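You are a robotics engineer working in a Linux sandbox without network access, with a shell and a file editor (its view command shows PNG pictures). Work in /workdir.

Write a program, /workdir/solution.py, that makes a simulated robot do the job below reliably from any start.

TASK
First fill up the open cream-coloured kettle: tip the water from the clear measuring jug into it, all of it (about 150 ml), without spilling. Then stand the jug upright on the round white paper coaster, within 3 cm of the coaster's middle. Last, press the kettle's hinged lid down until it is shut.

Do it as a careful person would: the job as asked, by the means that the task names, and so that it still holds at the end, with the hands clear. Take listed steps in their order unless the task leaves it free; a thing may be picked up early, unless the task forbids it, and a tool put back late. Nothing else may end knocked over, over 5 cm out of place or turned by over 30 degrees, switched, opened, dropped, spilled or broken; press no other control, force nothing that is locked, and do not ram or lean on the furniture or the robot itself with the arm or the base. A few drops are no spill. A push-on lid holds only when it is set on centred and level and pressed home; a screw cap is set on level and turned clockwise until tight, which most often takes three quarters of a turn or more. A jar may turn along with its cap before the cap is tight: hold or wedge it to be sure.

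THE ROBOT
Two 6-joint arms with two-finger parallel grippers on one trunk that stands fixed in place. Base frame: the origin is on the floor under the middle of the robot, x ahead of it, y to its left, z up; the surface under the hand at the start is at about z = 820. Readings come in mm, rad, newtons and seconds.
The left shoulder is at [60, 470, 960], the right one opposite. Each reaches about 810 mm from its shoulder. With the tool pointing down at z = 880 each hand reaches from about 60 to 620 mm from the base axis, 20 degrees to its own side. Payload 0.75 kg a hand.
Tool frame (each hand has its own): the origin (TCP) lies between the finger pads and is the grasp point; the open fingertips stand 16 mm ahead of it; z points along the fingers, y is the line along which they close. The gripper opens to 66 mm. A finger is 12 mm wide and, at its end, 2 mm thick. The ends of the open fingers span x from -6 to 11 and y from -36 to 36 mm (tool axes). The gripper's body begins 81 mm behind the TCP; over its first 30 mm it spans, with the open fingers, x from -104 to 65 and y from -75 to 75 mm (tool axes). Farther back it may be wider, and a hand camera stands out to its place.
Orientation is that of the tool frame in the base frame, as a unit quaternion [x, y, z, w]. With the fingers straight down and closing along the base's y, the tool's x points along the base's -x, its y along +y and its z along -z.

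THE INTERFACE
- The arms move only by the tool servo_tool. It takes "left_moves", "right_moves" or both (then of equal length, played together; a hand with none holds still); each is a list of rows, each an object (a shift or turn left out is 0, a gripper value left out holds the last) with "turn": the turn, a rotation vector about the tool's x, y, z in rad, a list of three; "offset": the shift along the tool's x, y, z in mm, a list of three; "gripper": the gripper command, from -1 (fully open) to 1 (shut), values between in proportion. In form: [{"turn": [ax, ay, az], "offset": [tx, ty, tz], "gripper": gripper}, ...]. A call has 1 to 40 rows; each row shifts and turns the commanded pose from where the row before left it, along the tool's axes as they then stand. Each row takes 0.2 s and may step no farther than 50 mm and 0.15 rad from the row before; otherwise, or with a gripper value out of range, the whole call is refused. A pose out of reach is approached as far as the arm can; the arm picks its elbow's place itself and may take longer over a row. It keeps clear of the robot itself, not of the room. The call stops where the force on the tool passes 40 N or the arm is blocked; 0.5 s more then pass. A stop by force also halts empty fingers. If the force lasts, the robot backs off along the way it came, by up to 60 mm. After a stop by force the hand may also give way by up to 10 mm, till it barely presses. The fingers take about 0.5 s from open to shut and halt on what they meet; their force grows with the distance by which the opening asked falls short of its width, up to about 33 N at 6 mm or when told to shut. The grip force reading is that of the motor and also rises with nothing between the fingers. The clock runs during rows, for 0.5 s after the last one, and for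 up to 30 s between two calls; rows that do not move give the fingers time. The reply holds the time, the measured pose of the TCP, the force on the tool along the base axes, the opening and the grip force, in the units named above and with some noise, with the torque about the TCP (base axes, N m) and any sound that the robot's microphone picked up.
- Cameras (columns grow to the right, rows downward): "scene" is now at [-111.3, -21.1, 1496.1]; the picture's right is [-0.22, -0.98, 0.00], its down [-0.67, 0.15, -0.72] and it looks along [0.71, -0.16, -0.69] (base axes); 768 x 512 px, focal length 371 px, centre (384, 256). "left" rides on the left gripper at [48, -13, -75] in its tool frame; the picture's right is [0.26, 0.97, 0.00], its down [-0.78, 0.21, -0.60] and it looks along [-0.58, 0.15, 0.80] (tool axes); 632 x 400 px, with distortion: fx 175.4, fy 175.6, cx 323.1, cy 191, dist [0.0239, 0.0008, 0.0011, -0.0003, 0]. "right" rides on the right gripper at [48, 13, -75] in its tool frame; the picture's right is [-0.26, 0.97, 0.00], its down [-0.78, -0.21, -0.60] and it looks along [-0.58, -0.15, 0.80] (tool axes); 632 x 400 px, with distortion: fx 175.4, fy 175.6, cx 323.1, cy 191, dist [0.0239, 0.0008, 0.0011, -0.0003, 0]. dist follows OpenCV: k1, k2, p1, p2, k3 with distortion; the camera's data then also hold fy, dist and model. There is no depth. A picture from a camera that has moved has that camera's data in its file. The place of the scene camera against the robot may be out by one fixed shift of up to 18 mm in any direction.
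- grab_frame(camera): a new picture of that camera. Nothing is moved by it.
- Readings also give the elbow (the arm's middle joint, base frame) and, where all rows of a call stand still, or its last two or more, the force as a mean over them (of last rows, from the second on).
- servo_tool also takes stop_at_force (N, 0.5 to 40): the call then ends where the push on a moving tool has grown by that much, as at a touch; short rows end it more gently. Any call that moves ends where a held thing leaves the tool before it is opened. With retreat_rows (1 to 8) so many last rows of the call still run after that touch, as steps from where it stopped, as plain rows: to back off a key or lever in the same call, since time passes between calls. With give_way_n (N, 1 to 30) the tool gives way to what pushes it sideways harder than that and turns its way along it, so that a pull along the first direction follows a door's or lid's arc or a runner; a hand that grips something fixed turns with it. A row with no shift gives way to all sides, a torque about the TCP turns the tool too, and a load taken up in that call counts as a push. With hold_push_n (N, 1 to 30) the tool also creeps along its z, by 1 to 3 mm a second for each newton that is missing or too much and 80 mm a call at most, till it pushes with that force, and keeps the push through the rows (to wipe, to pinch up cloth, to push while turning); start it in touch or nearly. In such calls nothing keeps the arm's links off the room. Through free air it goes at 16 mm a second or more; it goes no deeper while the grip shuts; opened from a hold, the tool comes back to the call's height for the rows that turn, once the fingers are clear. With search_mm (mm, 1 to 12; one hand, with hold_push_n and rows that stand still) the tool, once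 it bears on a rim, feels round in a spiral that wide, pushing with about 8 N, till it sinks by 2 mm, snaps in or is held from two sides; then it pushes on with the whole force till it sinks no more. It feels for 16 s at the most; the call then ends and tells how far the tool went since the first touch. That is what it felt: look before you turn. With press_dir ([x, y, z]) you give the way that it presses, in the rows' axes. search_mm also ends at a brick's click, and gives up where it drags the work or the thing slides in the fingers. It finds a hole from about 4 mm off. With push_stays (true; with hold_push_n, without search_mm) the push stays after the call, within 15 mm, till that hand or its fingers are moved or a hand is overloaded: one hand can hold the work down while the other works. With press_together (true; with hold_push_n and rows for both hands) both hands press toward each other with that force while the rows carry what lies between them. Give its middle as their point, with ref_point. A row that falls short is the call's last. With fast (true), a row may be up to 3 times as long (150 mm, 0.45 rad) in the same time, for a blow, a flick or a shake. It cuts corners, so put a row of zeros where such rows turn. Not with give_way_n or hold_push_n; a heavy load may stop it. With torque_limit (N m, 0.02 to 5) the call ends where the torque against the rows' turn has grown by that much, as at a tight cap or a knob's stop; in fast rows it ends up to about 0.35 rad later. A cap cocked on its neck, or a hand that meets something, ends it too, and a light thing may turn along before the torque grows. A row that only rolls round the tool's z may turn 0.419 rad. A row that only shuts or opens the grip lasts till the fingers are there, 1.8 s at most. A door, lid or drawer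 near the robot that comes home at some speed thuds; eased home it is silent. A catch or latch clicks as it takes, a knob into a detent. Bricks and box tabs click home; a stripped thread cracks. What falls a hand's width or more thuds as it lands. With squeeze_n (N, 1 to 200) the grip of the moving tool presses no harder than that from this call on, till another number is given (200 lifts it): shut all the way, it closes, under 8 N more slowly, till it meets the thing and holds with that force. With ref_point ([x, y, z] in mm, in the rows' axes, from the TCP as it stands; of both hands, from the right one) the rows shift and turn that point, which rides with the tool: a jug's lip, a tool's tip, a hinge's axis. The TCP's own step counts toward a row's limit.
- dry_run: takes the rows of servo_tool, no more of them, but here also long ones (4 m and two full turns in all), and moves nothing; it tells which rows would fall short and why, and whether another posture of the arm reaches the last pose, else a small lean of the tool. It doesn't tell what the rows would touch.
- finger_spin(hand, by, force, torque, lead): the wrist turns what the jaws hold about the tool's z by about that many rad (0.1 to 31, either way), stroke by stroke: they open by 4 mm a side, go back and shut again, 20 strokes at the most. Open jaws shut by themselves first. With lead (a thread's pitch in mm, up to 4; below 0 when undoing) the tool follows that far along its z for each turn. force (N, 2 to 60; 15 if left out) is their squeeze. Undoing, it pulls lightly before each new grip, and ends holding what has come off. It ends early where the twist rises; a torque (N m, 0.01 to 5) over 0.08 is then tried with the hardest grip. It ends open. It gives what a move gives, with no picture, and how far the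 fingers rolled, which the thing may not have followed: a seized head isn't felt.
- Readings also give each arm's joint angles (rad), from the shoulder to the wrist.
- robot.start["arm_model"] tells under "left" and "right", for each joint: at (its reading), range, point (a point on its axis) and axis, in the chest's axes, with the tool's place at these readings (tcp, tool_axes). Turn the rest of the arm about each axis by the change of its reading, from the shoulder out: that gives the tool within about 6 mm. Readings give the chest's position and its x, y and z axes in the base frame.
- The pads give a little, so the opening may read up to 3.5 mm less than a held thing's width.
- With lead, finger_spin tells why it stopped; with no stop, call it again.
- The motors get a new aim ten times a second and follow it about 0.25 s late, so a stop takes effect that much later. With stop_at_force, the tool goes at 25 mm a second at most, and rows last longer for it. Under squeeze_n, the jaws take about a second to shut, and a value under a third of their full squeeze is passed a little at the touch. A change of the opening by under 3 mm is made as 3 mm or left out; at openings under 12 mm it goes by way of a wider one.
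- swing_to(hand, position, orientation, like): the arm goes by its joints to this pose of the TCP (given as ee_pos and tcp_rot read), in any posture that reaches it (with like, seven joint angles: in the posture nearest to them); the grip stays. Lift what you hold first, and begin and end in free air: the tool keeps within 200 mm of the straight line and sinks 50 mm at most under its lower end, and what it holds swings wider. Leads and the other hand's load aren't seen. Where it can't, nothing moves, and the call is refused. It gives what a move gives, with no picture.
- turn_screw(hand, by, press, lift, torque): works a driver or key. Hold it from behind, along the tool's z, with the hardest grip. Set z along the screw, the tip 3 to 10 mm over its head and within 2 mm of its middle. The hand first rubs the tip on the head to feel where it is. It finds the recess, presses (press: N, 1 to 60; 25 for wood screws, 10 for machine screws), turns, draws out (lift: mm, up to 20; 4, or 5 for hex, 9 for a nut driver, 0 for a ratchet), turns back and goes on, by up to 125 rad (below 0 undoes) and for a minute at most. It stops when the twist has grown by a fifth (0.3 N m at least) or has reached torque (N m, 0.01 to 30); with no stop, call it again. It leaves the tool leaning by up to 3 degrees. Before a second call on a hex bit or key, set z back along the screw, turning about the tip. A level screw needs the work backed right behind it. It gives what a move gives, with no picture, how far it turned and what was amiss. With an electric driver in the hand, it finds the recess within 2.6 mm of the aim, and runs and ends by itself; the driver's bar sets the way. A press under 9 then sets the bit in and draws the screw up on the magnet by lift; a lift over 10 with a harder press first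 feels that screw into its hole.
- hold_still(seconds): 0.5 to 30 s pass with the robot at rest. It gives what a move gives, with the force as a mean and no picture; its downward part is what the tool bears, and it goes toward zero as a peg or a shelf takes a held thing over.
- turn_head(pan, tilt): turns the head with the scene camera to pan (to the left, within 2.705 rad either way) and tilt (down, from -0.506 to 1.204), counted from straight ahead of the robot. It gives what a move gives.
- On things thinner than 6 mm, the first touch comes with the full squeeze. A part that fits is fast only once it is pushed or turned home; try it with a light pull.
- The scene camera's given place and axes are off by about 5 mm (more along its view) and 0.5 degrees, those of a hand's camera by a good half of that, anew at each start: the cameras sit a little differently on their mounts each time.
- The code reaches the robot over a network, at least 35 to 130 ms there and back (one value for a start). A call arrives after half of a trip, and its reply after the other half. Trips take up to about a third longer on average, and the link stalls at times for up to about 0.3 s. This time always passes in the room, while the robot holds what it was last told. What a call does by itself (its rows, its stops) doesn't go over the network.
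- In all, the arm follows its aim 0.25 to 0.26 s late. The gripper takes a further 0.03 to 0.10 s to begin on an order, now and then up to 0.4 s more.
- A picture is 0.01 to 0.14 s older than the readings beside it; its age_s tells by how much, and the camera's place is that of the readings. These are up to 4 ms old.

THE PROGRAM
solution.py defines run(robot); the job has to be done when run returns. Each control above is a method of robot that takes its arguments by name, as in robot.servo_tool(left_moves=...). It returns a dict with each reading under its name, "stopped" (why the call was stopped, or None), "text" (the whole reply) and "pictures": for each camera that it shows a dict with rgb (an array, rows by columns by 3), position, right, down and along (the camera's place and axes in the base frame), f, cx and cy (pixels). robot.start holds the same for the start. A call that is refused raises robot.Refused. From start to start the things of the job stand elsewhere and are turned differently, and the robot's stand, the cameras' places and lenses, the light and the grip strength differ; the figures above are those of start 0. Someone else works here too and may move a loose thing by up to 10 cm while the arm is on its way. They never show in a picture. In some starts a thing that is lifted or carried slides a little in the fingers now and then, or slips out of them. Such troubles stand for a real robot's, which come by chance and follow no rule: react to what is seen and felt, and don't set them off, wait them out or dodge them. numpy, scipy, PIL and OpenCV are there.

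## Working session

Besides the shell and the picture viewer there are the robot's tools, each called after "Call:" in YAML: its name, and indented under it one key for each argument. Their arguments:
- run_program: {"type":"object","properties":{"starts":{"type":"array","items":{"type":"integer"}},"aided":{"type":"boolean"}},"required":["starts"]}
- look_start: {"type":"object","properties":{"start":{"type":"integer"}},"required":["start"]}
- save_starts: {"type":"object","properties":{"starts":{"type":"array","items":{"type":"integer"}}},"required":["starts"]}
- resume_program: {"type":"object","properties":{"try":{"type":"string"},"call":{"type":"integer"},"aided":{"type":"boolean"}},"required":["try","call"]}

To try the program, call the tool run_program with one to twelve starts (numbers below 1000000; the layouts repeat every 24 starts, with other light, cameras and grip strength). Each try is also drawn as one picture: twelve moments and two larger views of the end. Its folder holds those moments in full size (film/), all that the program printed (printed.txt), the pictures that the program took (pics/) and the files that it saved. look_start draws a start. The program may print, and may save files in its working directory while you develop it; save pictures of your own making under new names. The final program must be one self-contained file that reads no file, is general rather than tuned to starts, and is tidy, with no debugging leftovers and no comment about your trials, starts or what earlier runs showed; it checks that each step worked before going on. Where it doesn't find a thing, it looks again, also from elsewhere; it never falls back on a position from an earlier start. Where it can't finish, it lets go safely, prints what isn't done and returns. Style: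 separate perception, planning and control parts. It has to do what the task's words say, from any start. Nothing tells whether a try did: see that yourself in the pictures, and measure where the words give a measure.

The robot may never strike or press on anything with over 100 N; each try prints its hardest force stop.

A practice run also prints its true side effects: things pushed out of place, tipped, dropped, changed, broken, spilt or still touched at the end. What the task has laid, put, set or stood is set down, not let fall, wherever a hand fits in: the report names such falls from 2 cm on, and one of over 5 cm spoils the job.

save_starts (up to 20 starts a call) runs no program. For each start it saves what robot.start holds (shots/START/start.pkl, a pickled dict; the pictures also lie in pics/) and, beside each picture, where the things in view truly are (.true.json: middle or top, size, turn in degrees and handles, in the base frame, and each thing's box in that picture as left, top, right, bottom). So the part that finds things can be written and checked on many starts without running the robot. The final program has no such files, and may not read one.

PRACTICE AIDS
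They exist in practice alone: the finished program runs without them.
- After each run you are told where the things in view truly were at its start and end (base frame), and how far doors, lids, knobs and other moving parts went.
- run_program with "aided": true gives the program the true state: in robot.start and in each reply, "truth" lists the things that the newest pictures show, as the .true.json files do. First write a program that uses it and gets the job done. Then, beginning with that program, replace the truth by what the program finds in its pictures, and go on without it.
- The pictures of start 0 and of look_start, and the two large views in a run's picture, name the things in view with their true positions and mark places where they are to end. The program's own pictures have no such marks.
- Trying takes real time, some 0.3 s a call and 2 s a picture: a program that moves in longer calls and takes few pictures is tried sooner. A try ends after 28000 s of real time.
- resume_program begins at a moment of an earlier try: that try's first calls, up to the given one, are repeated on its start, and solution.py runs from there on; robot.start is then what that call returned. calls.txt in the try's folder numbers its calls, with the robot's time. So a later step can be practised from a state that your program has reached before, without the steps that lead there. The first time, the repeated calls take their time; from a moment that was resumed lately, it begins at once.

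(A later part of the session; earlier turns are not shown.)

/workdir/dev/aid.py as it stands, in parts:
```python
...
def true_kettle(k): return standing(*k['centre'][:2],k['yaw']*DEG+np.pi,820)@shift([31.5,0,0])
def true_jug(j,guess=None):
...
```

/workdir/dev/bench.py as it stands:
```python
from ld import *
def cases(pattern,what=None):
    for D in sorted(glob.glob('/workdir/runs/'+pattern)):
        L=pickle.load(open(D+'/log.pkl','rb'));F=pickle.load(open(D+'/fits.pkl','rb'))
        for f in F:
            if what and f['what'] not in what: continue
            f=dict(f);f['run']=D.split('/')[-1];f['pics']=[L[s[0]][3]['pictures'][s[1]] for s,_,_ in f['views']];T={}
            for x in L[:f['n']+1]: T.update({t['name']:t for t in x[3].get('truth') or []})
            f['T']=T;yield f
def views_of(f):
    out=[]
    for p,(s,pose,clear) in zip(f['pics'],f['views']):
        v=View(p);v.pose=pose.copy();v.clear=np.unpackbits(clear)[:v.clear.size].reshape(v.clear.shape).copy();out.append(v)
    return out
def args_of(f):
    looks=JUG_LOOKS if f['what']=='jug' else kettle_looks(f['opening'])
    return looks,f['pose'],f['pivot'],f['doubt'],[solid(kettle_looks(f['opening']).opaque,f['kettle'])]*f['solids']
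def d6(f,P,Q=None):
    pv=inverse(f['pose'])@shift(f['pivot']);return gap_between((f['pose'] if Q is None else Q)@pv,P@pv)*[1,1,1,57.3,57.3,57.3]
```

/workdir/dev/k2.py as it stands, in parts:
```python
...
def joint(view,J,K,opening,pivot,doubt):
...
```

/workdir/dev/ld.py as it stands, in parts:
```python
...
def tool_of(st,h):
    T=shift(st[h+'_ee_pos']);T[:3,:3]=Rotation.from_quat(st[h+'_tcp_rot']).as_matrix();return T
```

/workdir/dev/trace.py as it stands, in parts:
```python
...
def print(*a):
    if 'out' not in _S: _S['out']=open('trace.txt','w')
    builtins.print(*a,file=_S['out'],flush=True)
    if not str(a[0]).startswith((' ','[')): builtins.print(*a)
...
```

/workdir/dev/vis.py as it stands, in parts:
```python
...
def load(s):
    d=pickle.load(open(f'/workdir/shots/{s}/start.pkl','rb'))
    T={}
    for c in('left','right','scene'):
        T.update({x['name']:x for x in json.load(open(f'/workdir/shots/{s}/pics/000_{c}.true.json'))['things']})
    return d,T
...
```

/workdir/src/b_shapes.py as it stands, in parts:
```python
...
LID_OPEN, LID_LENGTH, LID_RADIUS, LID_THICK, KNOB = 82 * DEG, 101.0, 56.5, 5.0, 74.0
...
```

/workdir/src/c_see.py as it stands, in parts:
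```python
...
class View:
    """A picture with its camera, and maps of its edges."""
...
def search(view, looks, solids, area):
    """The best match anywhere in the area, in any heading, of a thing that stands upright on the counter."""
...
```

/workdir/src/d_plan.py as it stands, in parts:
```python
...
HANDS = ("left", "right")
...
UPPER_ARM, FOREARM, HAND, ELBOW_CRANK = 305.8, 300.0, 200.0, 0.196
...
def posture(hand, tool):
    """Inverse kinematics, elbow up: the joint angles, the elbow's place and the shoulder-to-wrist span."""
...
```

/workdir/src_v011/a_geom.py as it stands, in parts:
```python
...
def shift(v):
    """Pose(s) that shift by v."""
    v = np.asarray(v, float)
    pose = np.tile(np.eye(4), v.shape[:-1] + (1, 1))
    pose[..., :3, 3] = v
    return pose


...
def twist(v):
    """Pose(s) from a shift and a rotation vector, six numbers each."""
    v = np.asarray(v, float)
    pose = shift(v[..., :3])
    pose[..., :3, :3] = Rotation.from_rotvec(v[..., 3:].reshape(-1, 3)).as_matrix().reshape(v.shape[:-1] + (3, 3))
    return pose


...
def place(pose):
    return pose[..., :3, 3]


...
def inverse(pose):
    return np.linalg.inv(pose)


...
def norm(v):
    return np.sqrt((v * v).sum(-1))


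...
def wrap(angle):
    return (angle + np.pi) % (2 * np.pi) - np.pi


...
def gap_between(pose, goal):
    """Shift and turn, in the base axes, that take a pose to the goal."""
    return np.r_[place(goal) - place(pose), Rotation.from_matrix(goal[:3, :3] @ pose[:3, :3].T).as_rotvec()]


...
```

View /workdir/m1.png

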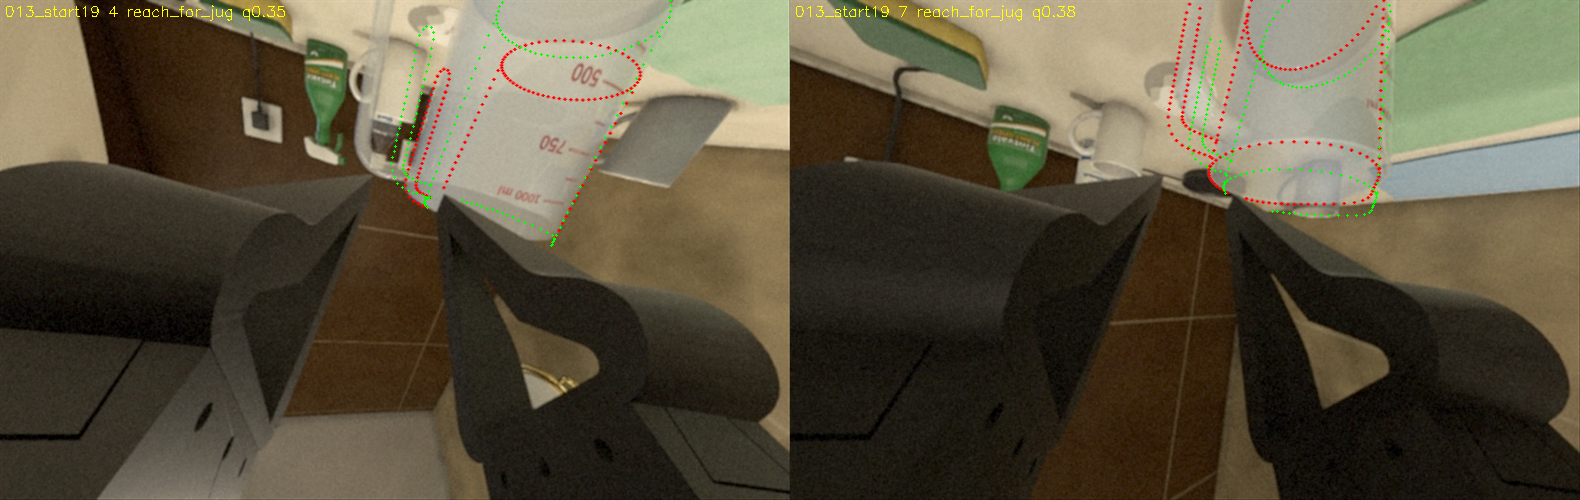

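```bash
cd /workdir/dev && cat > k3.py <<'E'
# joint rates & span in every call; which were stopped
from ld import *
import re
rows=[]
for D in sorted(glob.glob('/workdir/runs/01[123]_*')):
    L=pickle.load(open(D+'/log.pkl','rb'));st=L[0][3];aim={h:tool_of(st,h) for h in HANDS}
    for i,(n,t,k,d) in enumerate(L):
        if n=='servo_tool':
            for h in HANDS:
                if h+'_moves' in k:
                    P=[aim[h]]
                    for r in k[h+'_moves']: P.append(P[-1]@twist(np.r_[r.get('offset',[0,0,0]),r.get('turn',[0,0,0])]))
                    P=np.array(P);q,_,span=posture(h,P);aim[h]=P[-1]
                    dq=wrap(np.diff(q,axis=0))/0.2
                    stop=re.search(r'row (\d+)',d['stopped'] or '')
                    if d['stopped'] or 'out of reach' in d['text']: aim[h]=tool_of(d,h)
                    m=int(stop.group(1)) if stop else len(dq)
                    bend=q[1:,2]-ELBOW_CRANK
                    e=np.abs(dq[:m,2]-0.0*dq[:m,1])/np.sin(bend[:m])
                    j=e.argmax()
                    rows.append((e[j],D[-11:],i,t,h,int(span[j+1]),dq[j].round(2),'STOP' if stop and 'force' in d['stopped'] else '',np.round(d[h+'_contact_force']),int(span[:m+1].max()),d[h+'_grip_width']))
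        if 'left_ee_pos' in d: st=d
rows.sort(key=lambda r:-r[0])
for r in rows[:25]: print(round(r[0],2),*r[1:])
print()
for r in rows:
    if r[7]: print(round(r[0],2),*r[1:])
print()
for r in sorted(rows,key=lambda r:-norm(r[8]))[:25]: print(round(r[0],2),*r[1:])
E
python3 k3.py
```

```text
5.02 /011_start0 88 shut_lid right 603 [-0.   -0.47  0.86 -0.03 -0.42 -0.21]  [29. 13. 13.] 605 0.0
5.01 /011_start0 86 shut_lid right 604 [-0.04  0.38 -0.63  0.03  0.17  0.02]  [-11.  -4.  -3.] 604 0.0
1.96 /013_start6 96 shut_lid right 584 [ 0.05  0.9  -1.01  0.21  0.57  0.31]  [5. 4. 4.] 598 0.0
1.85 013_start20 66 shut_lid right 585 [-0.11  0.72 -0.92  0.19  0.19 -0.07]  [11.  6. 12.] 598 0.0
1.84 /012_start3 71 press_lid right 589 [-0.03 -0.43  0.84 -0.03 -0.12  0.11]  [10.  1.  6.] 602 65.8
1.78 /012_start3 70 press_lid right 600 [ 0.    0.18 -0.47 -0.    0.29  0.01]  [-11. -18. -11.] 602 0.0
1.5 /011_start1 89 shut_lid right 582 [ 0.03  0.66 -0.8   0.03  0.05 -0.09]  [-20. -16. -18.] 594 0.0
1.5 /012_start2 64 shut_lid right 579 [-0.01  0.62 -0.84  0.04  0.05 -0.13]  [-22. -18. -18.] 592 0.0
1.46 013_start17 65 shut_lid right 572 [-0.1   0.67 -0.9   0.24  0.23 -0.21]  [-20. -15. -17.] 589 0.0
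1.4 013_start21 93 shut_lid right 589 [-0.22  0.51 -0.63  0.09 -0.05 -0.13]  [-11. -14. -12.] 596 0.0
1.35 /012_start7 89 shut_lid right 582 [-0.08  0.61 -0.71  0.17 -0.02 -0.39]  [-3. -1.  0.] 593 0.0
1.34 /011_start8 92 shut_lid right 560 [-0.13 -0.71  0.94 -0.19 -0.38  0.3 ]  [10. -1.  6.] 596 65.7
1.3 /012_start4 94 shut_lid right 583 [-0.21  0.57 -0.67  0.21 -0.   -0.05]  [-18. -18. -16.] 593 0.0
1.24 011_start12 107 shut_lid right 576 [-0.05  0.64 -0.73 -0.03  0.09 -0.15]  [-25.  -6. -19.] 588 0.0
1.21 012_start10 88 shut_lid right 578 [-0.04  0.57 -0.68  0.05 -0.02 -0.16]  [-23.  -9. -15.] 590 0.0
1.15 013_start16 94 shut_lid right 584 [ 0.09  0.5  -0.58 -0.02 -0.04 -0.08]  [-5. -7. -4.] 592 0.0
1.09 013_start23 98 shut_lid right 572 [-0.1   0.6  -0.68 -0.03  0.1  -0.16]  [-13. -17. -15.] 584 0.0
1.09 013_start17 72 press_lid right 561 [-0.15 -0.4   0.76 -0.21 -0.08  0.21]  [7. 2. 1.] 590 66.1
1.08 013_start16 52 carry right 528 [-0.01  0.62 -0.92 -0.    0.29 -0.1 ]  [ -2. -25.   0.] 560 5.9
1.03 011_start14 92 shut_lid right 565 [-0.06 -0.6   0.69 -0.07 -0.47  0.38]  [12.  1.  9.] 592 65.9
0.97 /012_start3 46 post_observer left 573 [-0.04 -0.42  0.59  0.08 -0.    0.59]  [ 13. -12.   1.] 594 4.9
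0.95 /013_start6 98 shut_lid right 583 [-0.   -0.17  0.5  -0.01 -0.32 -0.07]  [20. 18. 12.] 598 0.0
0.94 013_start19 90 post_observer left 555 [-0.25  0.42 -0.69 -0.44 -0.21 -0.39]  [-22.  10.   2.] 570 66.1
0.9 /011_start8 91 shut_lid right 589 [ 0.    0.11 -0.41  0.    0.28  0.09]  [-20. -18. -14.] 596 0.0
0.86 013_start20 68 shut_lid right 586 [-0.01 -0.15  0.42 -0.01 -0.27 -0.06]  [21. 16. 12.] 598 0.0

0.86 013_start19 79 carry right 529 [ 0.07 -0.5   0.73 -0.22 -0.02  0.24] STOP [ -6. -24.  -0.] 568 5.2
0.66 013_start19 83 carry right 519 [ 0.14 -0.4   0.58 -0.16  0.05  0.3 ] STOP [ -7. -24.   2.] 558 5.5
0.43 013_start19 81 carry right 549 [-0.04 -0.44  0.32 -0.14 -0.14  0.02] STOP [ -5. -20.  -2.] 565 5.5
0.3 013_start21 16 carry right 547 [ 0.09  0.14 -0.23 -0.02  0.1  -0.23] STOP [ -6. -16.  -3.] 552 6.2
0.18 013_start19 85 carry right 538 [-0.07 -0.29  0.15 -0.03 -0.19 -0.19] STOP [ -3. -17.  -1.] 549 5.2

5.02 /011_start0 88 shut_lid right 603 [-0.   -0.47  0.86 -0.03 -0.42 -0.21]  [29. 13. 13.] 605 0.0
1.5 /012_start2 64 shut_lid right 579 [-0.01  0.62 -0.84  0.04  0.05 -0.13]  [-22. -18. -18.] 592 0.0
0.79 011_start14 91 shut_lid right 584 [ 0.    0.12 -0.4   0.01  0.29  0.05]  [-21. -20. -17.] 592 0.0
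0.36 011_start14 7 take left 581 [ 0.01 -0.1   0.19  0.01 -0.14 -0.02]  [ 23. -22.   7.] 586 46.1
0.73 /012_start7 91 shut_lid right 580 [-0.   -0.15  0.4   0.03 -0.23 -0.18]  [30.  7. 10.] 593 0.0
1.24 011_start12 107 shut_lid right 576 [-0.05  0.64 -0.73 -0.03  0.09 -0.15]  [-25.  -6. -19.] 588 0.0
1.5 /011_start1 89 shut_lid right 582 [ 0.03  0.66 -0.8   0.03  0.05 -0.09]  [-20. -16. -18.] 594 0.0
0.73 013_start17 71 press_lid right 583 [ 0.    0.11 -0.38 -0.01  0.27  0.02]  [-15. -23. -15.] 590 0.0
0.43 /012_start3 42 post_observer left 592 [ 0.01  0.11 -0.18 -0.02 -0.01 -0.16]  [-22.  18. -12.] 594 4.9
0.61 011_start12 109 shut_lid right 574 [-0.   -0.18  0.36  0.   -0.25 -0.06]  [27.  7. 12.] 588 0.0
0.9 /011_start8 91 shut_lid right 589 [ 0.    0.11 -0.41  0.    0.28  0.09]  [-20. -18. -14.] 596 0.0
1.46 013_start17 65 shut_lid right 572 [-0.1   0.67 -0.9   0.24  0.23 -0.21]  [-20. -15. -17.] 589 0.0
0.74 /012_start2 66 shut_lid right 578 [-0.   -0.19  0.42  0.01 -0.28 -0.1 ]  [21. 18. 12.] 592 0.0
1.3 /012_start4 94 shut_lid right 583 [-0.21  0.57 -0.67  0.21 -0.   -0.05]  [-18. -18. -16.] 593 0.0
0.78 /011_start1 91 shut_lid right 580 [-0.   -0.2   0.43  0.02 -0.3   0.01]  [21. 17. 13.] 594 0.0
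0.95 /013_start6 98 shut_lid right 583 [-0.   -0.17  0.5  -0.01 -0.32 -0.07]  [20. 18. 12.] 598 0.0
0.73 /012_start4 96 shut_lid right 579 [-0.01 -0.19  0.41  0.01 -0.27  0.07]  [19. 20. 10.] 593 0.0
0.69 /013_start6 107 press_lid right 574 [ 0.    0.13 -0.42  0.01  0.31  0.05]  [-15. -19. -16.] 583 0.0
0.86 013_start20 68 shut_lid right 586 [-0.01 -0.15  0.42 -0.01 -0.27 -0.06]  [21. 16. 12.] 598 0.0
0.02 013_start20 69 shut_lid right 568 [-0.01 -0.05  0.01  0.01 -0.01 -0.  ]  [21. 16. 12.] 568 0.0
1.21 012_start10 88 shut_lid right 578 [-0.04  0.57 -0.68  0.05 -0.02 -0.16]  [-23.  -9. -15.] 590 0.0
0.15 013_start18 70 post_observer left 568 [ 0.02  0.07 -0.1  -0.01  0.02 -0.12]  [-18.  19. -12.] 570 5.9
0.28 011_start14 13 take left 570 [ 0.    0.07 -0.18 -0.    0.17  0.01]  [-20.  18. -10.] 574 2.9
0.24 /012_start6 48 post_observer left 579 [ 0.02  0.08 -0.13 -0.02  0.02 -0.13]  [-19.  18. -11.] 581 6.1
0.19 /013_start6 48 post_observer left 574 [ 0.02  0.08 -0.12 -0.02  0.01 -0.13]  [-19.  18. -11.] 576 6.1
```

```bash
cd /workdir/dev && cat > k4.py <<'E'
from ld import *
np.set_printoptions(suppress=True,linewidth=200)
for run,calls in (('013_start21',(16,18)),('013_start19',(79,81,85,87)),('013_start16',(52,))):
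    D='/workdir/runs/'+run
    L=pickle.load(open(D+'/log.pkl','rb'));st=L[0][3];aim={h:tool_of(st,h) for h in HANDS}
    for i,(n,t,k,d) in enumerate(L):
        if n=='servo_tool':
            for h in HANDS:
                if h+'_moves' in k:
                    P=[aim[h]]
                    for r in k[h+'_moves']: P.append(P[-1]@twist(np.r_[r.get('offset',[0,0,0]),r.get('turn',[0,0,0])]))
                    P=np.array(P);q,_,span=posture(h,P);aim[h]=P[-1]
                    if d['stopped'] or 'out of reach' in d['text']: aim[h]=tool_of(d,h)
                    if i in calls:
                        print(run,i,'before',st[h+'_ee_pos'],st[h+'_contact_force'],posture(h,tool_of(st,h))[0].round(2),st['clock'])
                        for j in range(10): print('   ',j,place(P[j]).round(),q[j].round(2),int(span[j]),((q[j+1]-q[j])/.2).round(2))
                        print('  after',d[h+'_ee_pos'],d[h+'_contact_force'],posture(h,tool_of(d,h))[0].round(2),d['clock'],d['text'][:300] if d['stopped'] else '')
        if 'left_ee_pos' in d: st=d
E
python3 k4.py
```

```text
013_start21 16 before [489.0, 26.4, 948.1] [1.5, 1.7, -10.9] [ 1.12  0.84  1.15 -1.57  1.01  1.96] 21.7
    0 [489.  27. 986.] [ 1.12  0.78  1.16 -1.57  1.    1.98] 537 [ 0.04  0.14 -0.14  0.03  0.09 -0.12]
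    1 [488.  30. 979.] [ 1.13  0.81  1.13 -1.57  1.02  1.95] 541 [ 0.09  0.14 -0.23 -0.02  0.1  -0.23]
    2 [482.  40. 981.] [ 1.14  0.84  1.08 -1.57  1.04  1.91] 547 [ 0.12 -0.03 -0.17 -0.02  0.15 -0.31]
    3 [ 472.   49. 1001.] [ 1.17  0.83  1.05 -1.58  1.07  1.85] 551 [ 0.12 -0.23 -0.02  0.    0.15 -0.26]
    4 [ 460.   51. 1032.] [ 1.19  0.78  1.04 -1.58  1.1   1.79] 552 [ 0.11 -0.29  0.08  0.02  0.15 -0.23]
    5 [ 446.   47. 1063.] [ 1.21  0.73  1.06 -1.57  1.13  1.75] 550 [ 0.11 -0.25  0.13  0.04  0.16 -0.22]
    6 [ 433.   42. 1084.] [ 1.23  0.68  1.09 -1.56  1.16  1.7 ] 546 [ 0.1  -0.27  0.15  0.05  0.17 -0.22]
    7 [ 420.   34. 1104.] [ 1.26  0.62  1.12 -1.55  1.2   1.66] 542 [ 0.1  -0.27  0.16  0.06  0.18 -0.22]
    8 [ 407.   24. 1123.] [ 1.28  0.57  1.15 -1.54  1.23  1.62] 538 [ 0.1  -0.28  0.16  0.07  0.19 -0.22]
    9 [ 394.   12. 1141.] [ 1.3   0.51  1.18 -1.53  1.27  1.57] 533 [ 0.1  -0.28  0.16  0.07  0.2  -0.22]
  after [444.2, 50.4, 1019.1] [-6.4, -16.0, -3.1] [ 1.22  0.79  1.07 -1.55  1.14  1.68] 25.4 clock: 25.4
left_ee_pos: [300.4, 470.6, 1158.9]
left_tcp_rot: [0.0, 1.0, -0.001, -0.004]
left_contact_force: [-1.4, 0.8, -1.0]
left_torque: [-0.01, -0.08, -0.02]
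left_grip_width: 66.1
left_finger_force: 0.2
left_joint angles: [-0.002, -0.335, 0.0, 1.581, 0.002, 1.902, -0.003]
left_elbow: [17.8, 469.
013_start21 18 before [444.2, 50.4, 1019.1] [-6.4, -16.0, -3.1] [ 1.22  0.79  1.07 -1.55  1.14  1.68] 25.4
    0 [ 444.   50. 1019.] [ 1.22  0.79  1.07 -1.55  1.14  1.68] 548 [ 0.06 -0.16  0.08  0.02  0.1   0.02]
    1 [ 437.   47. 1034.] [ 1.23  0.75  1.09 -1.55  1.16  1.68] 546 [ 0.12 -0.24  0.16  0.04  0.2   0.04]
    2 [ 423.   41. 1052.] [ 1.25  0.7   1.12 -1.54  1.2   1.69] 542 [ 0.17 -0.33  0.23  0.06  0.29  0.04]
    3 [ 403.   31. 1074.] [ 1.29  0.64  1.17 -1.53  1.26  1.7 ] 536 [ 0.16 -0.25  0.23  0.07  0.28  0.01]
    4 [ 384.   20. 1087.] [ 1.32  0.59  1.21 -1.52  1.31  1.7 ] 529 [ 0.15 -0.27  0.25  0.07  0.25 -0.01]
    5 [ 367.    8. 1099.] [ 1.35  0.53  1.26 -1.5   1.37  1.7 ] 521 [ 0.14 -0.28  0.25  0.07  0.24 -0.03]
    6 [ 350.   -6. 1112.] [ 1.38  0.48  1.31 -1.49  1.41  1.69] 513 [ 0.13 -0.29  0.25  0.07  0.23 -0.05]
    7 [ 335.  -22. 1124.] [ 1.41  0.42  1.36 -1.48  1.46  1.68] 505 [ 0.12 -0.3   0.25  0.07  0.22 -0.07]
    8 [ 321.  -38. 1136.] [ 1.43  0.36  1.41 -1.46  1.51  1.67] 497 [ 0.11 -0.31  0.25  0.07  0.21 -0.1 ]
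    9 [ 309.  -57. 1148.] [ 1.45  0.3   1.46 -1.45  1.55  1.65] 488 [ 0.1  -0.31  0.25  0.06  0.2  -0.12]
  after [268.1, -285.8, 1201.4] [1.3, 8.6, -3.4] [ 1.47 -0.31  1.97 -1.36  1.85  1.27] 31.4 
013_start19 79 before [410.6, 120.5, 958.3] [2.0, 4.9, -10.8] [ 1.28  0.96  0.91 -1.53  1.01  1.77] 130.8
    0 [ 407.  121. 1008.] [ 1.29  0.89  0.9  -1.53  1.02  1.8 ] 568 [ 0.03 -0.04  0.04 -0.02 -0.07 -0.  ]
    1 [ 403.  125. 1009.] [ 1.3   0.88  0.91 -1.54  1.    1.8 ] 567 [ 0.06 -0.13  0.13 -0.05 -0.13  0.02]
    2 [ 393.  131. 1017.] [ 1.31  0.86  0.94 -1.55  0.98  1.81] 564 [ 0.09 -0.44  0.64 -0.21 -0.12  0.23]
    3 [ 376.  125. 1029.] [ 1.33  0.77  1.06 -1.59  0.95  1.85] 549 [ 0.07 -0.5   0.73 -0.22 -0.02  0.24]
    4 [ 363.  108. 1041.] [ 1.34  0.67  1.21 -1.63  0.95  1.9 ] 529 [ 0.05 -0.46  0.68 -0.18  0.03  0.19]
    5 [ 352.   88. 1050.] [ 1.35  0.58  1.35 -1.67  0.96  1.94] 508 [ 0.04 -0.42  0.61 -0.14  0.06  0.13]
    6 [ 343.   66. 1057.] [ 1.36  0.49  1.47 -1.7   0.97  1.96] 486 [ 0.03 -0.39  0.56 -0.1   0.07  0.08]
    7 [ 336.   44. 1063.] [ 1.36  0.41  1.58 -1.72  0.98  1.98] 465 [ 0.02 -0.37  0.51 -0.07  0.08  0.03]
    8 [ 331.   20. 1068.] [ 1.37  0.34  1.69 -1.73  1.    1.98] 445 [ 0.01 -0.37  0.48 -0.05  0.08 -0.01]
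    9 [ 326.   -3. 1073.] [ 1.37  0.27  1.78 -1.74  1.01  1.98] 425 [ 0.   -0.36  0.44 -0.03  0.07 -0.05]
  after [400.7, 127.3, 955.8] [-6.0, -24.3, -0.4] [ 1.3   0.95  0.93 -1.53  0.99  1.76] 133.8 clock: 133.8
left_ee_pos: [297.6, 465.7, 1151.8]
left_tcp_rot: [-0.001, 1.0, 0.005, 0.004]
left_contact_force: [5.0, -0.5, 6.4]
left_torque: [0.04, 0.38, 0.02]
left_grip_width: 66.1
left_finger_force: 0.2
left_joint angles: [0.026, -0.361, 0.0, 1.627, -0.01, 1.868, 0.024]
left_elbow: [10.0, 470.9, 1
013_start19 81 before [400.7, 127.3, 955.8] [-6.0, -24.3, -0.4] [ 1.3   0.95  0.93 -1.53  0.99  1.76] 133.8
    0 [401. 127. 956.] [ 1.3   0.95  0.93 -1.53  0.99  1.76] 565 [-0.01 -0.22  0.13 -0.06 -0.05  0.02]
    1 [401. 125. 976.] [ 1.3   0.91  0.95 -1.55  0.98  1.77] 563 [-0.03 -0.33  0.24 -0.11 -0.1   0.03]
    2 [ 401.  121. 1003.] [ 1.29  0.84  1.   -1.57  0.97  1.78] 557 [-0.04 -0.44  0.32 -0.14 -0.14  0.02]
    3 [ 401.  112. 1039.] [ 1.28  0.75  1.07 -1.59  0.94  1.78] 549 [-0.05 -0.36  0.31 -0.11 -0.11 -0.  ]
    4 [ 402.  102. 1063.] [ 1.27  0.68  1.13 -1.62  0.92  1.78] 541 [-0.05 -0.35  0.28 -0.08 -0.1  -0.03]
    5 [ 402.   91. 1085.] [ 1.26  0.61  1.18 -1.63  0.9   1.77] 533 [-0.05 -0.34  0.25 -0.05 -0.09 -0.06]
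    6 [ 402.   78. 1107.] [ 1.25  0.55  1.23 -1.64  0.88  1.76] 526 [-0.05 -0.33  0.24 -0.02 -0.07 -0.09]
    7 [ 402.   64. 1128.] [ 1.24  0.48  1.28 -1.65  0.86  1.74] 518 [-0.05 -0.32  0.21  0.   -0.07 -0.13]
    8 [ 402.   50. 1149.] [ 1.23  0.42  1.32 -1.65  0.85  1.72] 512 [-0.06 -0.32  0.2   0.03 -0.06 -0.16]
    9 [ 402.   34. 1169.] [ 1.22  0.35  1.36 -1.64  0.84  1.69] 505 [-0.06 -0.31  0.17  0.06 -0.06 -0.19]
  after [402.8, 121.7, 936.8] [-4.7, -20.0, -1.5] [ 1.29  0.95  0.99 -1.56  0.97  1.77] 136.6 clock: 136.6
left_ee_pos: [297.6, 465.8, 1151.5]
left_tcp_rot: [-0.001, 1.0, 0.005, 0.004]
left_contact_force: [4.5, -0.6, 4.4]
left_torque: [0.03, 0.36, 0.06]
left_grip_width: 66.1
left_finger_force: 0.1
left_joint angles: [0.026, -0.361, 0.0, 1.628, -0.01, 1.866, 0.024]
left_elbow: [10.0, 470.9, 1
013_start19 85 before [378.0, 120.9, 934.5] [-6.9, -23.9, 1.7] [ 1.33  0.92  1.07 -1.58  1.    1.83] 139.7
    0 [378. 121. 934.] [ 1.33  0.92  1.07 -1.58  1.    1.83] 549 [-0.02 -0.17  0.04 -0.03 -0.05 -0.05]
    1 [380. 121. 953.] [ 1.33  0.88  1.07 -1.59  0.99  1.82] 548 [-0.05 -0.27  0.09 -0.06 -0.13 -0.11]
    2 [382. 121. 981.] [ 1.32  0.83  1.09 -1.6   0.96  1.8 ] 545 [-0.07 -0.35  0.12 -0.06 -0.2  -0.18]
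    3 [ 386.  118. 1018.] [ 1.3   0.76  1.12 -1.61  0.92  1.76] 542 [-0.07 -0.29  0.15 -0.03 -0.19 -0.19]
    4 [ 390.  113. 1043.] [ 1.29  0.7   1.15 -1.62  0.88  1.73] 538 [-0.07 -0.29  0.14  0.   -0.19 -0.21]
    5 [ 393.  107. 1068.] [ 1.27  0.64  1.17 -1.62  0.84  1.68] 534 [-0.07 -0.3   0.14  0.04 -0.18 -0.24]
    6 [ 395.   99. 1093.] [ 1.26  0.58  1.2  -1.61  0.81  1.64] 531 [-0.07 -0.3   0.14  0.08 -0.16 -0.27]
    7 [ 397.   89. 1116.] [ 1.24  0.52  1.23 -1.6   0.77  1.58] 526 [-0.08 -0.29  0.11  0.12 -0.16 -0.31]
    8 [ 399.   78. 1139.] [ 1.23  0.46  1.25 -1.57  0.74  1.52] 523 [-0.08 -0.3   0.13  0.16 -0.13 -0.34]
    9 [ 400.   64. 1161.] [ 1.21  0.4   1.28 -1.54  0.72  1.45] 519 [-0.08 -0.29  0.1   0.21 -0.12 -0.38]
  after [386.7, 118.3, 937.4] [-3.3, -17.3, -0.7] [ 1.3   0.88  1.12 -1.61  0.93  1.8 ] 142.4 clock: 142.4
left_ee_pos: [297.6, 465.8, 1151.3]
left_tcp_rot: [-0.001, 1.0, 0.005, 0.004]
left_contact_force: [2.7, -1.1, 2.6]
left_torque: [0.01, 0.25, 0.03]
left_grip_width: 66.1
left_finger_force: 0.0
left_joint angles: [0.026, -0.361, 0.0, 1.63, -0.01, 1.866, 0.024]
left_elbow: [10.0, 470.9, 12
013_start19 87 before [386.7, 118.3, 937.4] [-3.3, -17.3, -0.7] [ 1.3   0.88  1.12 -1.61  0.93  1.8 ] 142.4
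    0 [387. 118. 937.] [ 1.3   0.88  1.12 -1.61  0.93  1.8 ] 542 [ 0.04 -0.14  0.01  0.01  0.   -0.05]
    1 [382. 121. 954.] [ 1.31  0.85  1.12 -1.61  0.93  1.78] 542 [ 0.09 -0.22  0.06  0.01 -0.04 -0.11]
    2 [370. 125. 977.] [ 1.33  0.81  1.13 -1.61  0.93  1.76] 540 [ 0.13 -0.27  0.05  0.03 -0.06 -0.19]
    3 [ 353.  132. 1006.] [ 1.36  0.76  1.14 -1.6   0.92  1.73] 539 [ 0.12 -0.27  0.18 -0.   -0.05 -0.15]
    4 [ 336.  133. 1026.] [ 1.38  0.7   1.18 -1.6   0.91  1.7 ] 534 [ 0.11 -0.29  0.21  0.   -0.04 -0.16]
    5 [ 321.  131. 1045.] [ 1.4   0.65  1.22 -1.6   0.9   1.67] 528 [ 0.1  -0.34  0.27 -0.01 -0.03 -0.15]
    6 [ 306.  124. 1065.] [ 1.42  0.58  1.27 -1.6   0.89  1.64] 519 [ 0.07 -0.39  0.37 -0.03 -0.   -0.11]
    7 [ 295.  111. 1084.] [ 1.44  0.5   1.35 -1.61  0.89  1.61] 507 [ 0.06 -0.4   0.39 -0.03  0.01 -0.11]
    8 [ 286.   94. 1101.] [ 1.45  0.42  1.43 -1.61  0.89  1.59] 494 [ 0.04 -0.4   0.4  -0.02  0.02 -0.12]
    9 [ 280.   75. 1115.] [ 1.46  0.34  1.51 -1.62  0.9   1.57] 480 [ 0.01 -0.4   0.4  -0.01  0.03 -0.11]
  after [450.9, -306.4, 1178.9] [-13.4, -4.7, -8.6] [ 0.64 -0.37  2.12 -1.6   0.54  0.99] 150.2 
013_start16 52 before [400.0, -304.2, 1160.9] [4.8, 10.4, 0.0] [ 0.96 -0.26  1.99 -1.32  1.26  0.95] 74.8
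    0 [ 399. -309. 1170.] [ 0.95 -0.28  1.98 -1.32  1.25  0.96] 379 [ 0.11 -0.12  0.12  0.01 -0.02  0.06]
    1 [ 392. -307. 1169.] [ 0.98 -0.3   2.01 -1.32  1.25  0.97] 373 [ 0.24 -0.23  0.27 -0.   -0.02  0.16]
    2 [ 376. -303. 1164.] [ 1.02 -0.35  2.06 -1.32  1.25  1.01] 360 [ 0.4  -0.26  0.34  0.    0.02  0.29]
    3 [ 354. -295. 1155.] [ 1.1  -0.4   2.13 -1.32  1.25  1.06] 343 [ 0.42 -0.14  0.26  0.01  0.07  0.36]
    4 [ 334. -284. 1144.] [ 1.19 -0.43  2.18 -1.32  1.26  1.14] 330 [ 0.41 -0.01  0.18  0.02  0.09  0.43]
    5 [ 316. -270. 1133.] [ 1.27 -0.43  2.22 -1.31  1.28  1.22] 321 [0.37 0.15 0.09 0.03 0.08 0.49]
    6 [ 301. -253. 1118.] [ 1.34 -0.4   2.24 -1.31  1.3   1.32] 316 [ 0.3   0.27 -0.    0.03  0.05  0.53]
    7 [ 289. -233. 1104.] [ 1.4  -0.35  2.24 -1.3   1.31  1.43] 316 [ 0.21  0.37 -0.1   0.02  0.02  0.54]
    8 [ 280. -212. 1089.] [ 1.44 -0.27  2.22 -1.3   1.31  1.54] 321 [ 0.14  0.4  -0.18  0.02  0.01  0.52]
    9 [ 275. -190. 1075.] [ 1.47 -0.2   2.18 -1.29  1.31  1.64] 330 [ 0.08  0.43 -0.25  0.02  0.01  0.48]
  after [292.1, 42.3, 963.0] [-1.9, -24.6, 0.0] [ 1.49  0.87  1.   -1.25  1.61  1.97] 80.5 
```

```bash
cd /workdir/dev && cat > k5.py <<'E'
# reference solutions for first bearings; true errors of hands
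from k2 import *
part=int(sys.argv[1]);out=[]
for ri,D in enumerate(sorted(glob.glob('/workdir/runs/01[123]_*'))):
    if ri%2!=part: continue
    run=D.split('/')[-1];L=pickle.load(open(D+'/log.pkl','rb'));seen=set();had=[]
    for f in cases(run,('jug','kettle')):
        h=f['views'][0][0][1]
        if h=='scene' or f['n'] in seen or f['doubt'][0]<12: continue
        if not (f['tag']=='reach_for_jug' or f['what']=='kettle'): continue
        seen.add(f['n']);st=[x[3] for x in L[:f['n']+1] if 'left_ee_pos' in x[3]][-1]
        T=tool_of(st,h);q=posture(h,T)[0]
        if any(h==a and norm(q-b)<0.25 for a,b in had): continue
        had.append((h,q))
        v=views_of(f)[0];v.pose=View(f['pics'][0]).pose
        J=true_jug(f['T']['measuring jug']);K=true_kettle(f['T']['kettle'])
        if f['tag']=='post_observer': J=shift([0,0,-5000])@J
        M,qq=joint(v,J,K,LID_OPEN,place(T),(22,.09))
        e=gap_between(T,inverse(M)@T)
        print(run,f['n'],f['tag'],h,np.round(qq,2),(e*[1,1,1,57.3,57.3,57.3]).round(1),'scene',(place(f['kettle'])-place(K))[:2].round(),flush=True)
        out.append(dict(run=run,n=f['n'],tag=f['tag'],h=h,q=q,T=T,e=e,M=M,qq=qq,J=J,K=K,pic=f['pics'][0],clear=f['views'][0][2],bK=f['kettle'],bP=f['pose'],what=f['what']))
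pickle.dump(out,open(f'refs{part}.pkl','wb'))
E
export OMP_NUM_THREADS=1 OPENBLAS_NUM_THREADS=1; time (python3 k5.py 0 > k5_0.txt & python3 k5.py 1 > k5_1.txt; wait); sort k5_0.txt k5_1.txt
```

```text
011_start0 22 carry left [0.27 0.71] [-15.4   4.1 -12.4  -1.3  -2.5   1.1] scene [-8.  1.]
011_start0 4 reach_for_jug right [0.52 0.71] [10.6 -3.9  7.  -0.7  0.6 -1.4] scene [1. 5.]
011_start0 58 reach_for_jug left [0.51 0.45] [ 1.8 -6.3  2.6 -0.1 -0.9 -3.4] scene [-7.  2.]
011_start0 85 shut_lid right [0.43 0.64] [ 1.7 -0.3  0.4 -1.   1.5  1.2] scene [-7.  2.]
011_start1 26 carry left [0.28 0.64] [-25.5 -10.6  -4.    0.2  -5.7  -0. ] scene [ 6. -3.]
011_start1 4 reach_for_jug right [0.59 0.66] [ -2.1  -4.  -13.6  -5.7   2.   -0.8] scene [ 7. -6.]
011_start1 63 reach_for_jug left [0.53 0.51] [ 3.7 -3.2  3.1 -1.4 -0.3 -2.2] scene [ 4. -3.]
011_start1 88 shut_lid right [0.   0.66] [-15.3   4.2  14.8   0.5  -0.9   5.2] scene [ 4. -3.]
011_start12 106 shut_lid right [0.57 0.58] [ 0.4 -1.3  0.9  1.5  1.8 -1.9] scene [ 9. -4.]
011_start12 28 reach_for_jug right [0.6 0. ] [10.3  4.8 11.3 -2.6  4.6 -0.6] scene [ 9. -1.]
011_start12 4 reach_for_jug left [0.43 0.7 ] [-4.9 -2.6 -3.2  2.6  0.2 -1.2] scene [16. -8.]
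011_start12 46 carry left [0.05 0.65] [ 3.5 15.2 -1.7 -1.4 -3.1 -2.5] scene [ 9. -1.]
011_start12 83 reach_for_jug left [0.4  0.65] [-3.5  0.2 -5.9 -0.2 -3.3 -0.3] scene [10. -4.]
011_start14 28 reach_for_jug left [0.43 0.42] [  1.  -20.1  -3.8  -2.6   1.   -0. ] scene [-6. -4.]
011_start14 4 reach_for_jug left [0.56 0.46] [ 3.1  0.2 -1.  -2.2  0.4  0.3] scene [-12.  -6.]
011_start14 48 carry right [0.1  0.55] [ 9.1 -1.7 -1.6 -2.7  5.  -1.2] scene [-6. -4.]
011_start14 84 shut_lid right [0.11 0.36] [ 12.1 -33.5   9.3   2.3   2.4  -1.3] scene [-6. -4.]
011_start3 21 carry right [0.1  0.62] [ -6.7 -21.4 -10.    1.2   1.7  -3.9] scene [-11.   4.]
011_start3 4 reach_for_jug left [0.49 0.79] [10.6 -0.3  3.   3.9 -2.4 -0.3] scene [ 1. 14.]
011_start5 23 carry right [0.07 0.64] [-6.2 -1.5 -3.5 -1.6 -1.   1.5] scene [14.  5.]
011_start5 4 reach_for_jug left [0.49 0.82] [-12.6 -16.6  -1.9   0.9  -1.6  -4.8] scene [21. -8.]
011_start5 61 shut_lid right [0.56 0.65] [-1.4 -1.7  1.7 -0.9 -0.3  2.2] scene [14.  5.]
011_start8 32 reach_for_jug left [0.42 0.81] [-6.2 -0.2 -7.2  0.8 -0.9  2.1] scene [9. 2.]
011_start8 4 reach_for_jug left [0.54 0.49] [ -8.9 -10.8 -11.4  -1.2   0.6  -2.4] scene [16. -4.]
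011_start8 49 carry right [0.11 0.67] [ 2.5 -1.   3.5  2.4  2.3 -3. ] scene [9. 2.]
011_start8 8 reach_for_jug right [0.48 0.59] [10.9 -4.9 -8.7  2.4  3.8 -1.9] scene [9. 2.]
011_start8 84 shut_lid right [0.56 0.67] [ 3.2  6.8  5.5  2.1  1.  -5.5] scene [9. 2.]
011_start9 21 carry right [0.02 0.69] [-5.4  8.6  6.8  3.8 -0.9 -0.9] scene [3. 8.]
011_start9 4 reach_for_jug left [0.48 0.82] [-13.6 -14.1  -0.6  -0.6   0.8  -5.4] scene [-3. -1.]
011_start9 56 shut_lid right [0.   0.71] [-4.8  2.8 -6.9 -3.7  1.8 -1.6] scene [3. 8.]
012_start10 22 post_observer left [0.   0.66] [ 9.   4.9  8.6 -1.9 -2.5  1.4] scene [  4. -10.]
012_start10 4 reach_for_jug right [0.51 0.79] [-0.   6.6  7.5  0.1 -3.8  1.4] scene [ 15. -10.]
012_start10 63 reach_for_jug left [0.55 0.62] [ 6.   4.  -2.8  3.4  0.6  0.2] scene [  4. -10.]
012_start10 87 shut_lid right [0.   0.61] [-10.2  -8.8   0.2  -4.    0.8  -0.6] scene [  4. -10.]
012_start11 24 post_observer right [0.   0.68] [ 7.3 -3.7 13.2  3.6  1.6 -0.9] scene [-1. -8.]
012_start11 4 reach_for_jug left [0.59 0.81] [-2.2  3.1 -1.7  0.3 -0.6  0.1] scene [  0. -14.]
012_start11 65 shut_lid right [0.15 0.61] [-4.  -9.8 10.   4.   1.7 -1.5] scene [-0. -8.]
012_start13 112 shut_lid right [0.38 0.7 ] [ -1.4  -6.2 -10.1  -0.7   3.9   0.5] scene [3. 4.]
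012_start13 29 reach_for_jug right [0.56 0.68] [ 16.6 -15.9 -17.2  -2.5   3.4  -1.1] scene [3. 4.]
012_start13 4 reach_for_jug left [0.44 0.54] [-0.1 -7.4  2.1 -0.7 -0.7 -2.6] scene [19.  9.]
012_start13 47 post_observer left [0.   0.72] [-18.1 -10.4   5.8   0.5  -1.9   0.9] scene [3. 4.]
012_start2 21 post_observer right [0.   0.76] [-4.4 -2.9 -4.5 -0.4 -0.5 -1.8] scene [ 0. -5.]
012_start2 4 reach_for_jug left [0.56 0.42] [ 1.3 -1.8 -1.7 -0.5 -0.1  0. ] scene [ 8. -4.]
012_start2 63 shut_lid right [0.14 0.59] [ 3.3  5.1 -4.  -2.2 -0.9 -2.3] scene [ 0. -5.]
012_start3 21 post_observer right [0.   0.61] [-10.2 -18.7  -9.8   0.    2.6  -4. ] scene [-10.   4.]
012_start3 4 reach_for_jug left [0.48 0.81] [10.5 -0.9  2.5  4.6 -2.1 -0.3] scene [ 1. 14.]
012_start3 63 shut_lid right [0.39 0.56] [ -2.4 -16.6   6.    1.6   4.   -1. ] scene [-10.   3.]
012_start4 25 post_observer left [0.   0.66] [-3.  -2.3 10.3 -0.9  2.2  3. ] scene [  1. -14.]
012_start4 4 reach_for_jug right [0.54 0.64] [-8.8  9.8  7.3  0.2 -2.2  2.6] scene [ -6. -11.]
012_start4 68 reach_for_jug left [0.55 0.5 ] [ 8.   3.6 -4.7 -4.1  1.1  1.6] scene [  1. -14.]
012_start4 93 shut_lid right [0.37 0.53] [ 3.8  3.8  8.6 -1.9 -1.6  0.4] scene [  1. -14.]
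012_start6 27 post_observer right [0.   0.66] [  4.4 -13.6  -0.8  -0.3   1.8  -2.9] scene [ -5. -16.]
012_start6 4 reach_for_jug left [0.53 0.64] [  2.5  17.5 -14.2  -4.1   4.3   5.2] scene [-3.  4.]
012_start6 67 reach_for_jug left [0.32 0.78] [ 2.8 10.9 14.  -4.9  1.4  5.5] scene [ -6. -15.]
012_start6 7 reach_for_jug left [0.46 0.76] [  9.6  19.7 -17.8  -3.2   3.3   6.2] scene [ -6. -15.]
012_start7 21 post_observer left [0.   0.66] [ 2.   1.8  2.2  1.   0.1 -2.2] scene [-1. -1.]
012_start7 4 reach_for_jug right [0.49 0.61] [ 8.4 -9.2 -8.6  0.5  0.8 -2.3] scene [ 7. -8.]
012_start7 62 reach_for_jug left [0.53 0.69] [ 1.8 -4.7 -2.5  0.6 -2.7 -0.5] scene [-1. -1.]
012_start7 88 shut_lid right [0.41 0.58] [-1.3 -2.   3.6  2.5  0.1 -2.6] scene [-1. -1.]
013_start15 21 post_observer right [0.   0.84] [-22.5   8.7  -7.3  -3.3  -2.5   3.6] scene [-0. -2.]
013_start15 4 reach_for_jug left [0.54 0.74] [ 3.2 -6.8  2.6 -1.2 -1.6 -1.8] scene [ 9. -5.]
013_start15 64 shut_lid right [0.   0.81] [ -7.1   1.6 -11.3  -4.2  -2.6   3.3] scene [-1. -2.]
013_start16 24 post_observer left [0.03 0.65] [ 5.9  7.9  7.5 -2.4  0.4  2.2] scene [  2. -18.]
013_start16 4 reach_for_jug right [0.53 0.48] [-18.4  15.1   5.3  -3.   -5.    6.7] scene [ 0. -9.]
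013_start16 68 reach_for_jug left [0.57 0.61] [ 5.6  4.1 -8.9  0.3  1.7  1.5] scene [  2. -17.]
013_start16 93 shut_lid right [0.   0.73] [ 3.1  4.9  0.6 -3.1 -5.1  1.9] scene [  2. -17.]
013_start17 21 post_observer right [0.  0.7] [ -5.9 -14.6  -4.    0.3   2.8  -0.9] scene [-5.  2.]
013_start17 4 reach_for_jug left [0.43 0.67] [ 3.1 -8.9 -1.3 -0.6 -1.9 -2.2] scene [-4. -1.]
013_start17 64 shut_lid right [0.39 0.53] [-2.3 -6.1  2.5  1.5  3.3  1.8] scene [-5.  1.]
013_start18 32 reach_for_jug left [0.51 0.73] [-4.7 -9.7 -2.6 -0.8  0.2 -2.4] scene [ 4. 12.]
013_start18 4 reach_for_jug left [0.54 0.  ] [  3.7 -14.    2.8   2.2   0.5   2.3] scene [14. 12.]
013_start18 49 post_observer right [0.   0.64] [-9.  -0.4  9.4  2.   0.   1.9] scene [ 3. 14.]
013_start18 92 shut_lid right [0.77 0.77] [ 0.2 -3.7  0.2 -3.7 -0.3 -0.7] scene [ 4. 12.]
013_start19 135 reach_for_jug left [0.6 0.5] [18.  17.1  9.3  1.8 -2.   1.9] scene [ -5. -12.]
013_start19 163 shut_lid right [0.45 0.46] [-3.9  1.1 12.1 -0.3  0.9 -2.8] scene [ -5. -12.]
013_start19 4 reach_for_jug left [0.51 0.2 ] [18.9 20.7  9.4 -0.1 -1.2 -2.1] scene [1. 3.]
013_start19 66 reach_for_jug right [0.62 0.76] [ 1.1 -2.6 -2.2  2.1  1.4 -0.9] scene [ -5. -12.]
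013_start19 7 reach_for_jug left [0.54 0.  ] [ 7.7 11.5  3.   2.   4.  -0.6] scene [1. 3.]
013_start19 92 post_observer left [0.  0.6] [-1.3  7.6  4.2 -2.4 -1.4 -2.8] scene [ -5. -12.]
013_start20 21 post_observer right [0.   0.66] [-8.8 -0.9 -4.7 -2.4  0.3 -0.9] scene [-1. -1.]
013_start20 4 reach_for_jug left [0.48 0.58] [ 0.9 -0.2 -6.6 -0.1  1.6 -0.3] scene [-1.  3.]
013_start20 65 shut_lid right [0.5  0.62] [-0.3  0.7 -0.1 -1.5 -1.  -1.7] scene [-1. -1.]
013_start21 23 post_observer left [0.   0.63] [1.3 9.4 4.4 1.5 1.1 5.6] scene [-5.  3.]
013_start21 4 reach_for_jug right [0.54 0.52] [12.3 -8.7  5.3 -1.1 -0.2 -1.6] scene [6. 0.]
013_start21 67 reach_for_jug left [0.49 0.38] [ -4.2   3.4 -16.4  -2.2   4.2  -1. ] scene [-5.  3.]
013_start21 92 shut_lid right [0.   0.56] [-3.1 -7.   4.5 -0.8  0.8  0.3] scene [-5.  4.]
013_start22 34 reach_for_jug left [0.5 0.5] [ 2.3 -9.2  7.8 -0.6 -4.6 -2.1] scene [  5. -14.]
013_start22 4 reach_for_jug right [0.65 0.68] [ 25.9 -24.4  -3.9  -3.   -2.8  -5. ] scene [  4. -14.]
013_start22 8 reach_for_jug left [0.47 0.39] [ -0.6 -10.3   7.2  -1.5  -3.4  -3.4] scene [  4. -13.]
013_start22 99 reach_for_jug right [0.67 0.6 ] [ 30.  -22.1   2.9  -2.   -3.1  -5. ] scene [-1. -5.]
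013_start23 21 post_observer left [0.   0.57] [ 4.2 21.9 11.9 -3.6  1.1  0.6] scene [-8. -4.]
013_start23 4 reach_for_jug right [0.42 0.6 ] [14.7 -7.  -1.  -5.2  0.9 -1.5] scene [ -2. -11.]
013_start23 65 reach_for_jug left [0.51 0.32] [-11.8  17.4 -13.8   0.   -1.1  -4. ] scene [-7. -4.]
013_start23 97 shut_lid right [0.   0.79] [ 0.4  2.2  5.2 -1.2  0.4  4.2] scene [-7. -4.]
013_start6 27 post_observer right [0.   0.67] [  2.9 -14.2  -1.6  -0.2   1.5  -3. ] scene [ -6. -15.]
013_start6 4 reach_for_jug left [0.54 0.66] [  2.6  17.5 -14.1  -4.2   4.4   5.2] scene [-3.  4.]
013_start6 68 reach_for_jug left [0.38 0.71] [10.1 11.9  9.5 -4.3  2.9  6.4] scene [ -6. -16.]
013_start6 7 reach_for_jug left [0.48 0.59] [  9.1  21.3 -17.5  -4.3   4.    5.6] scene [ -6. -16.]
013_start6 95 shut_lid right [0.   0.67] [ 2.2 -7.9  5.1  1.4  1.8 -1.2] scene [ -6. -16.]
real	0m39.455s
user	1m14.602s
sys	0m1.323s
```

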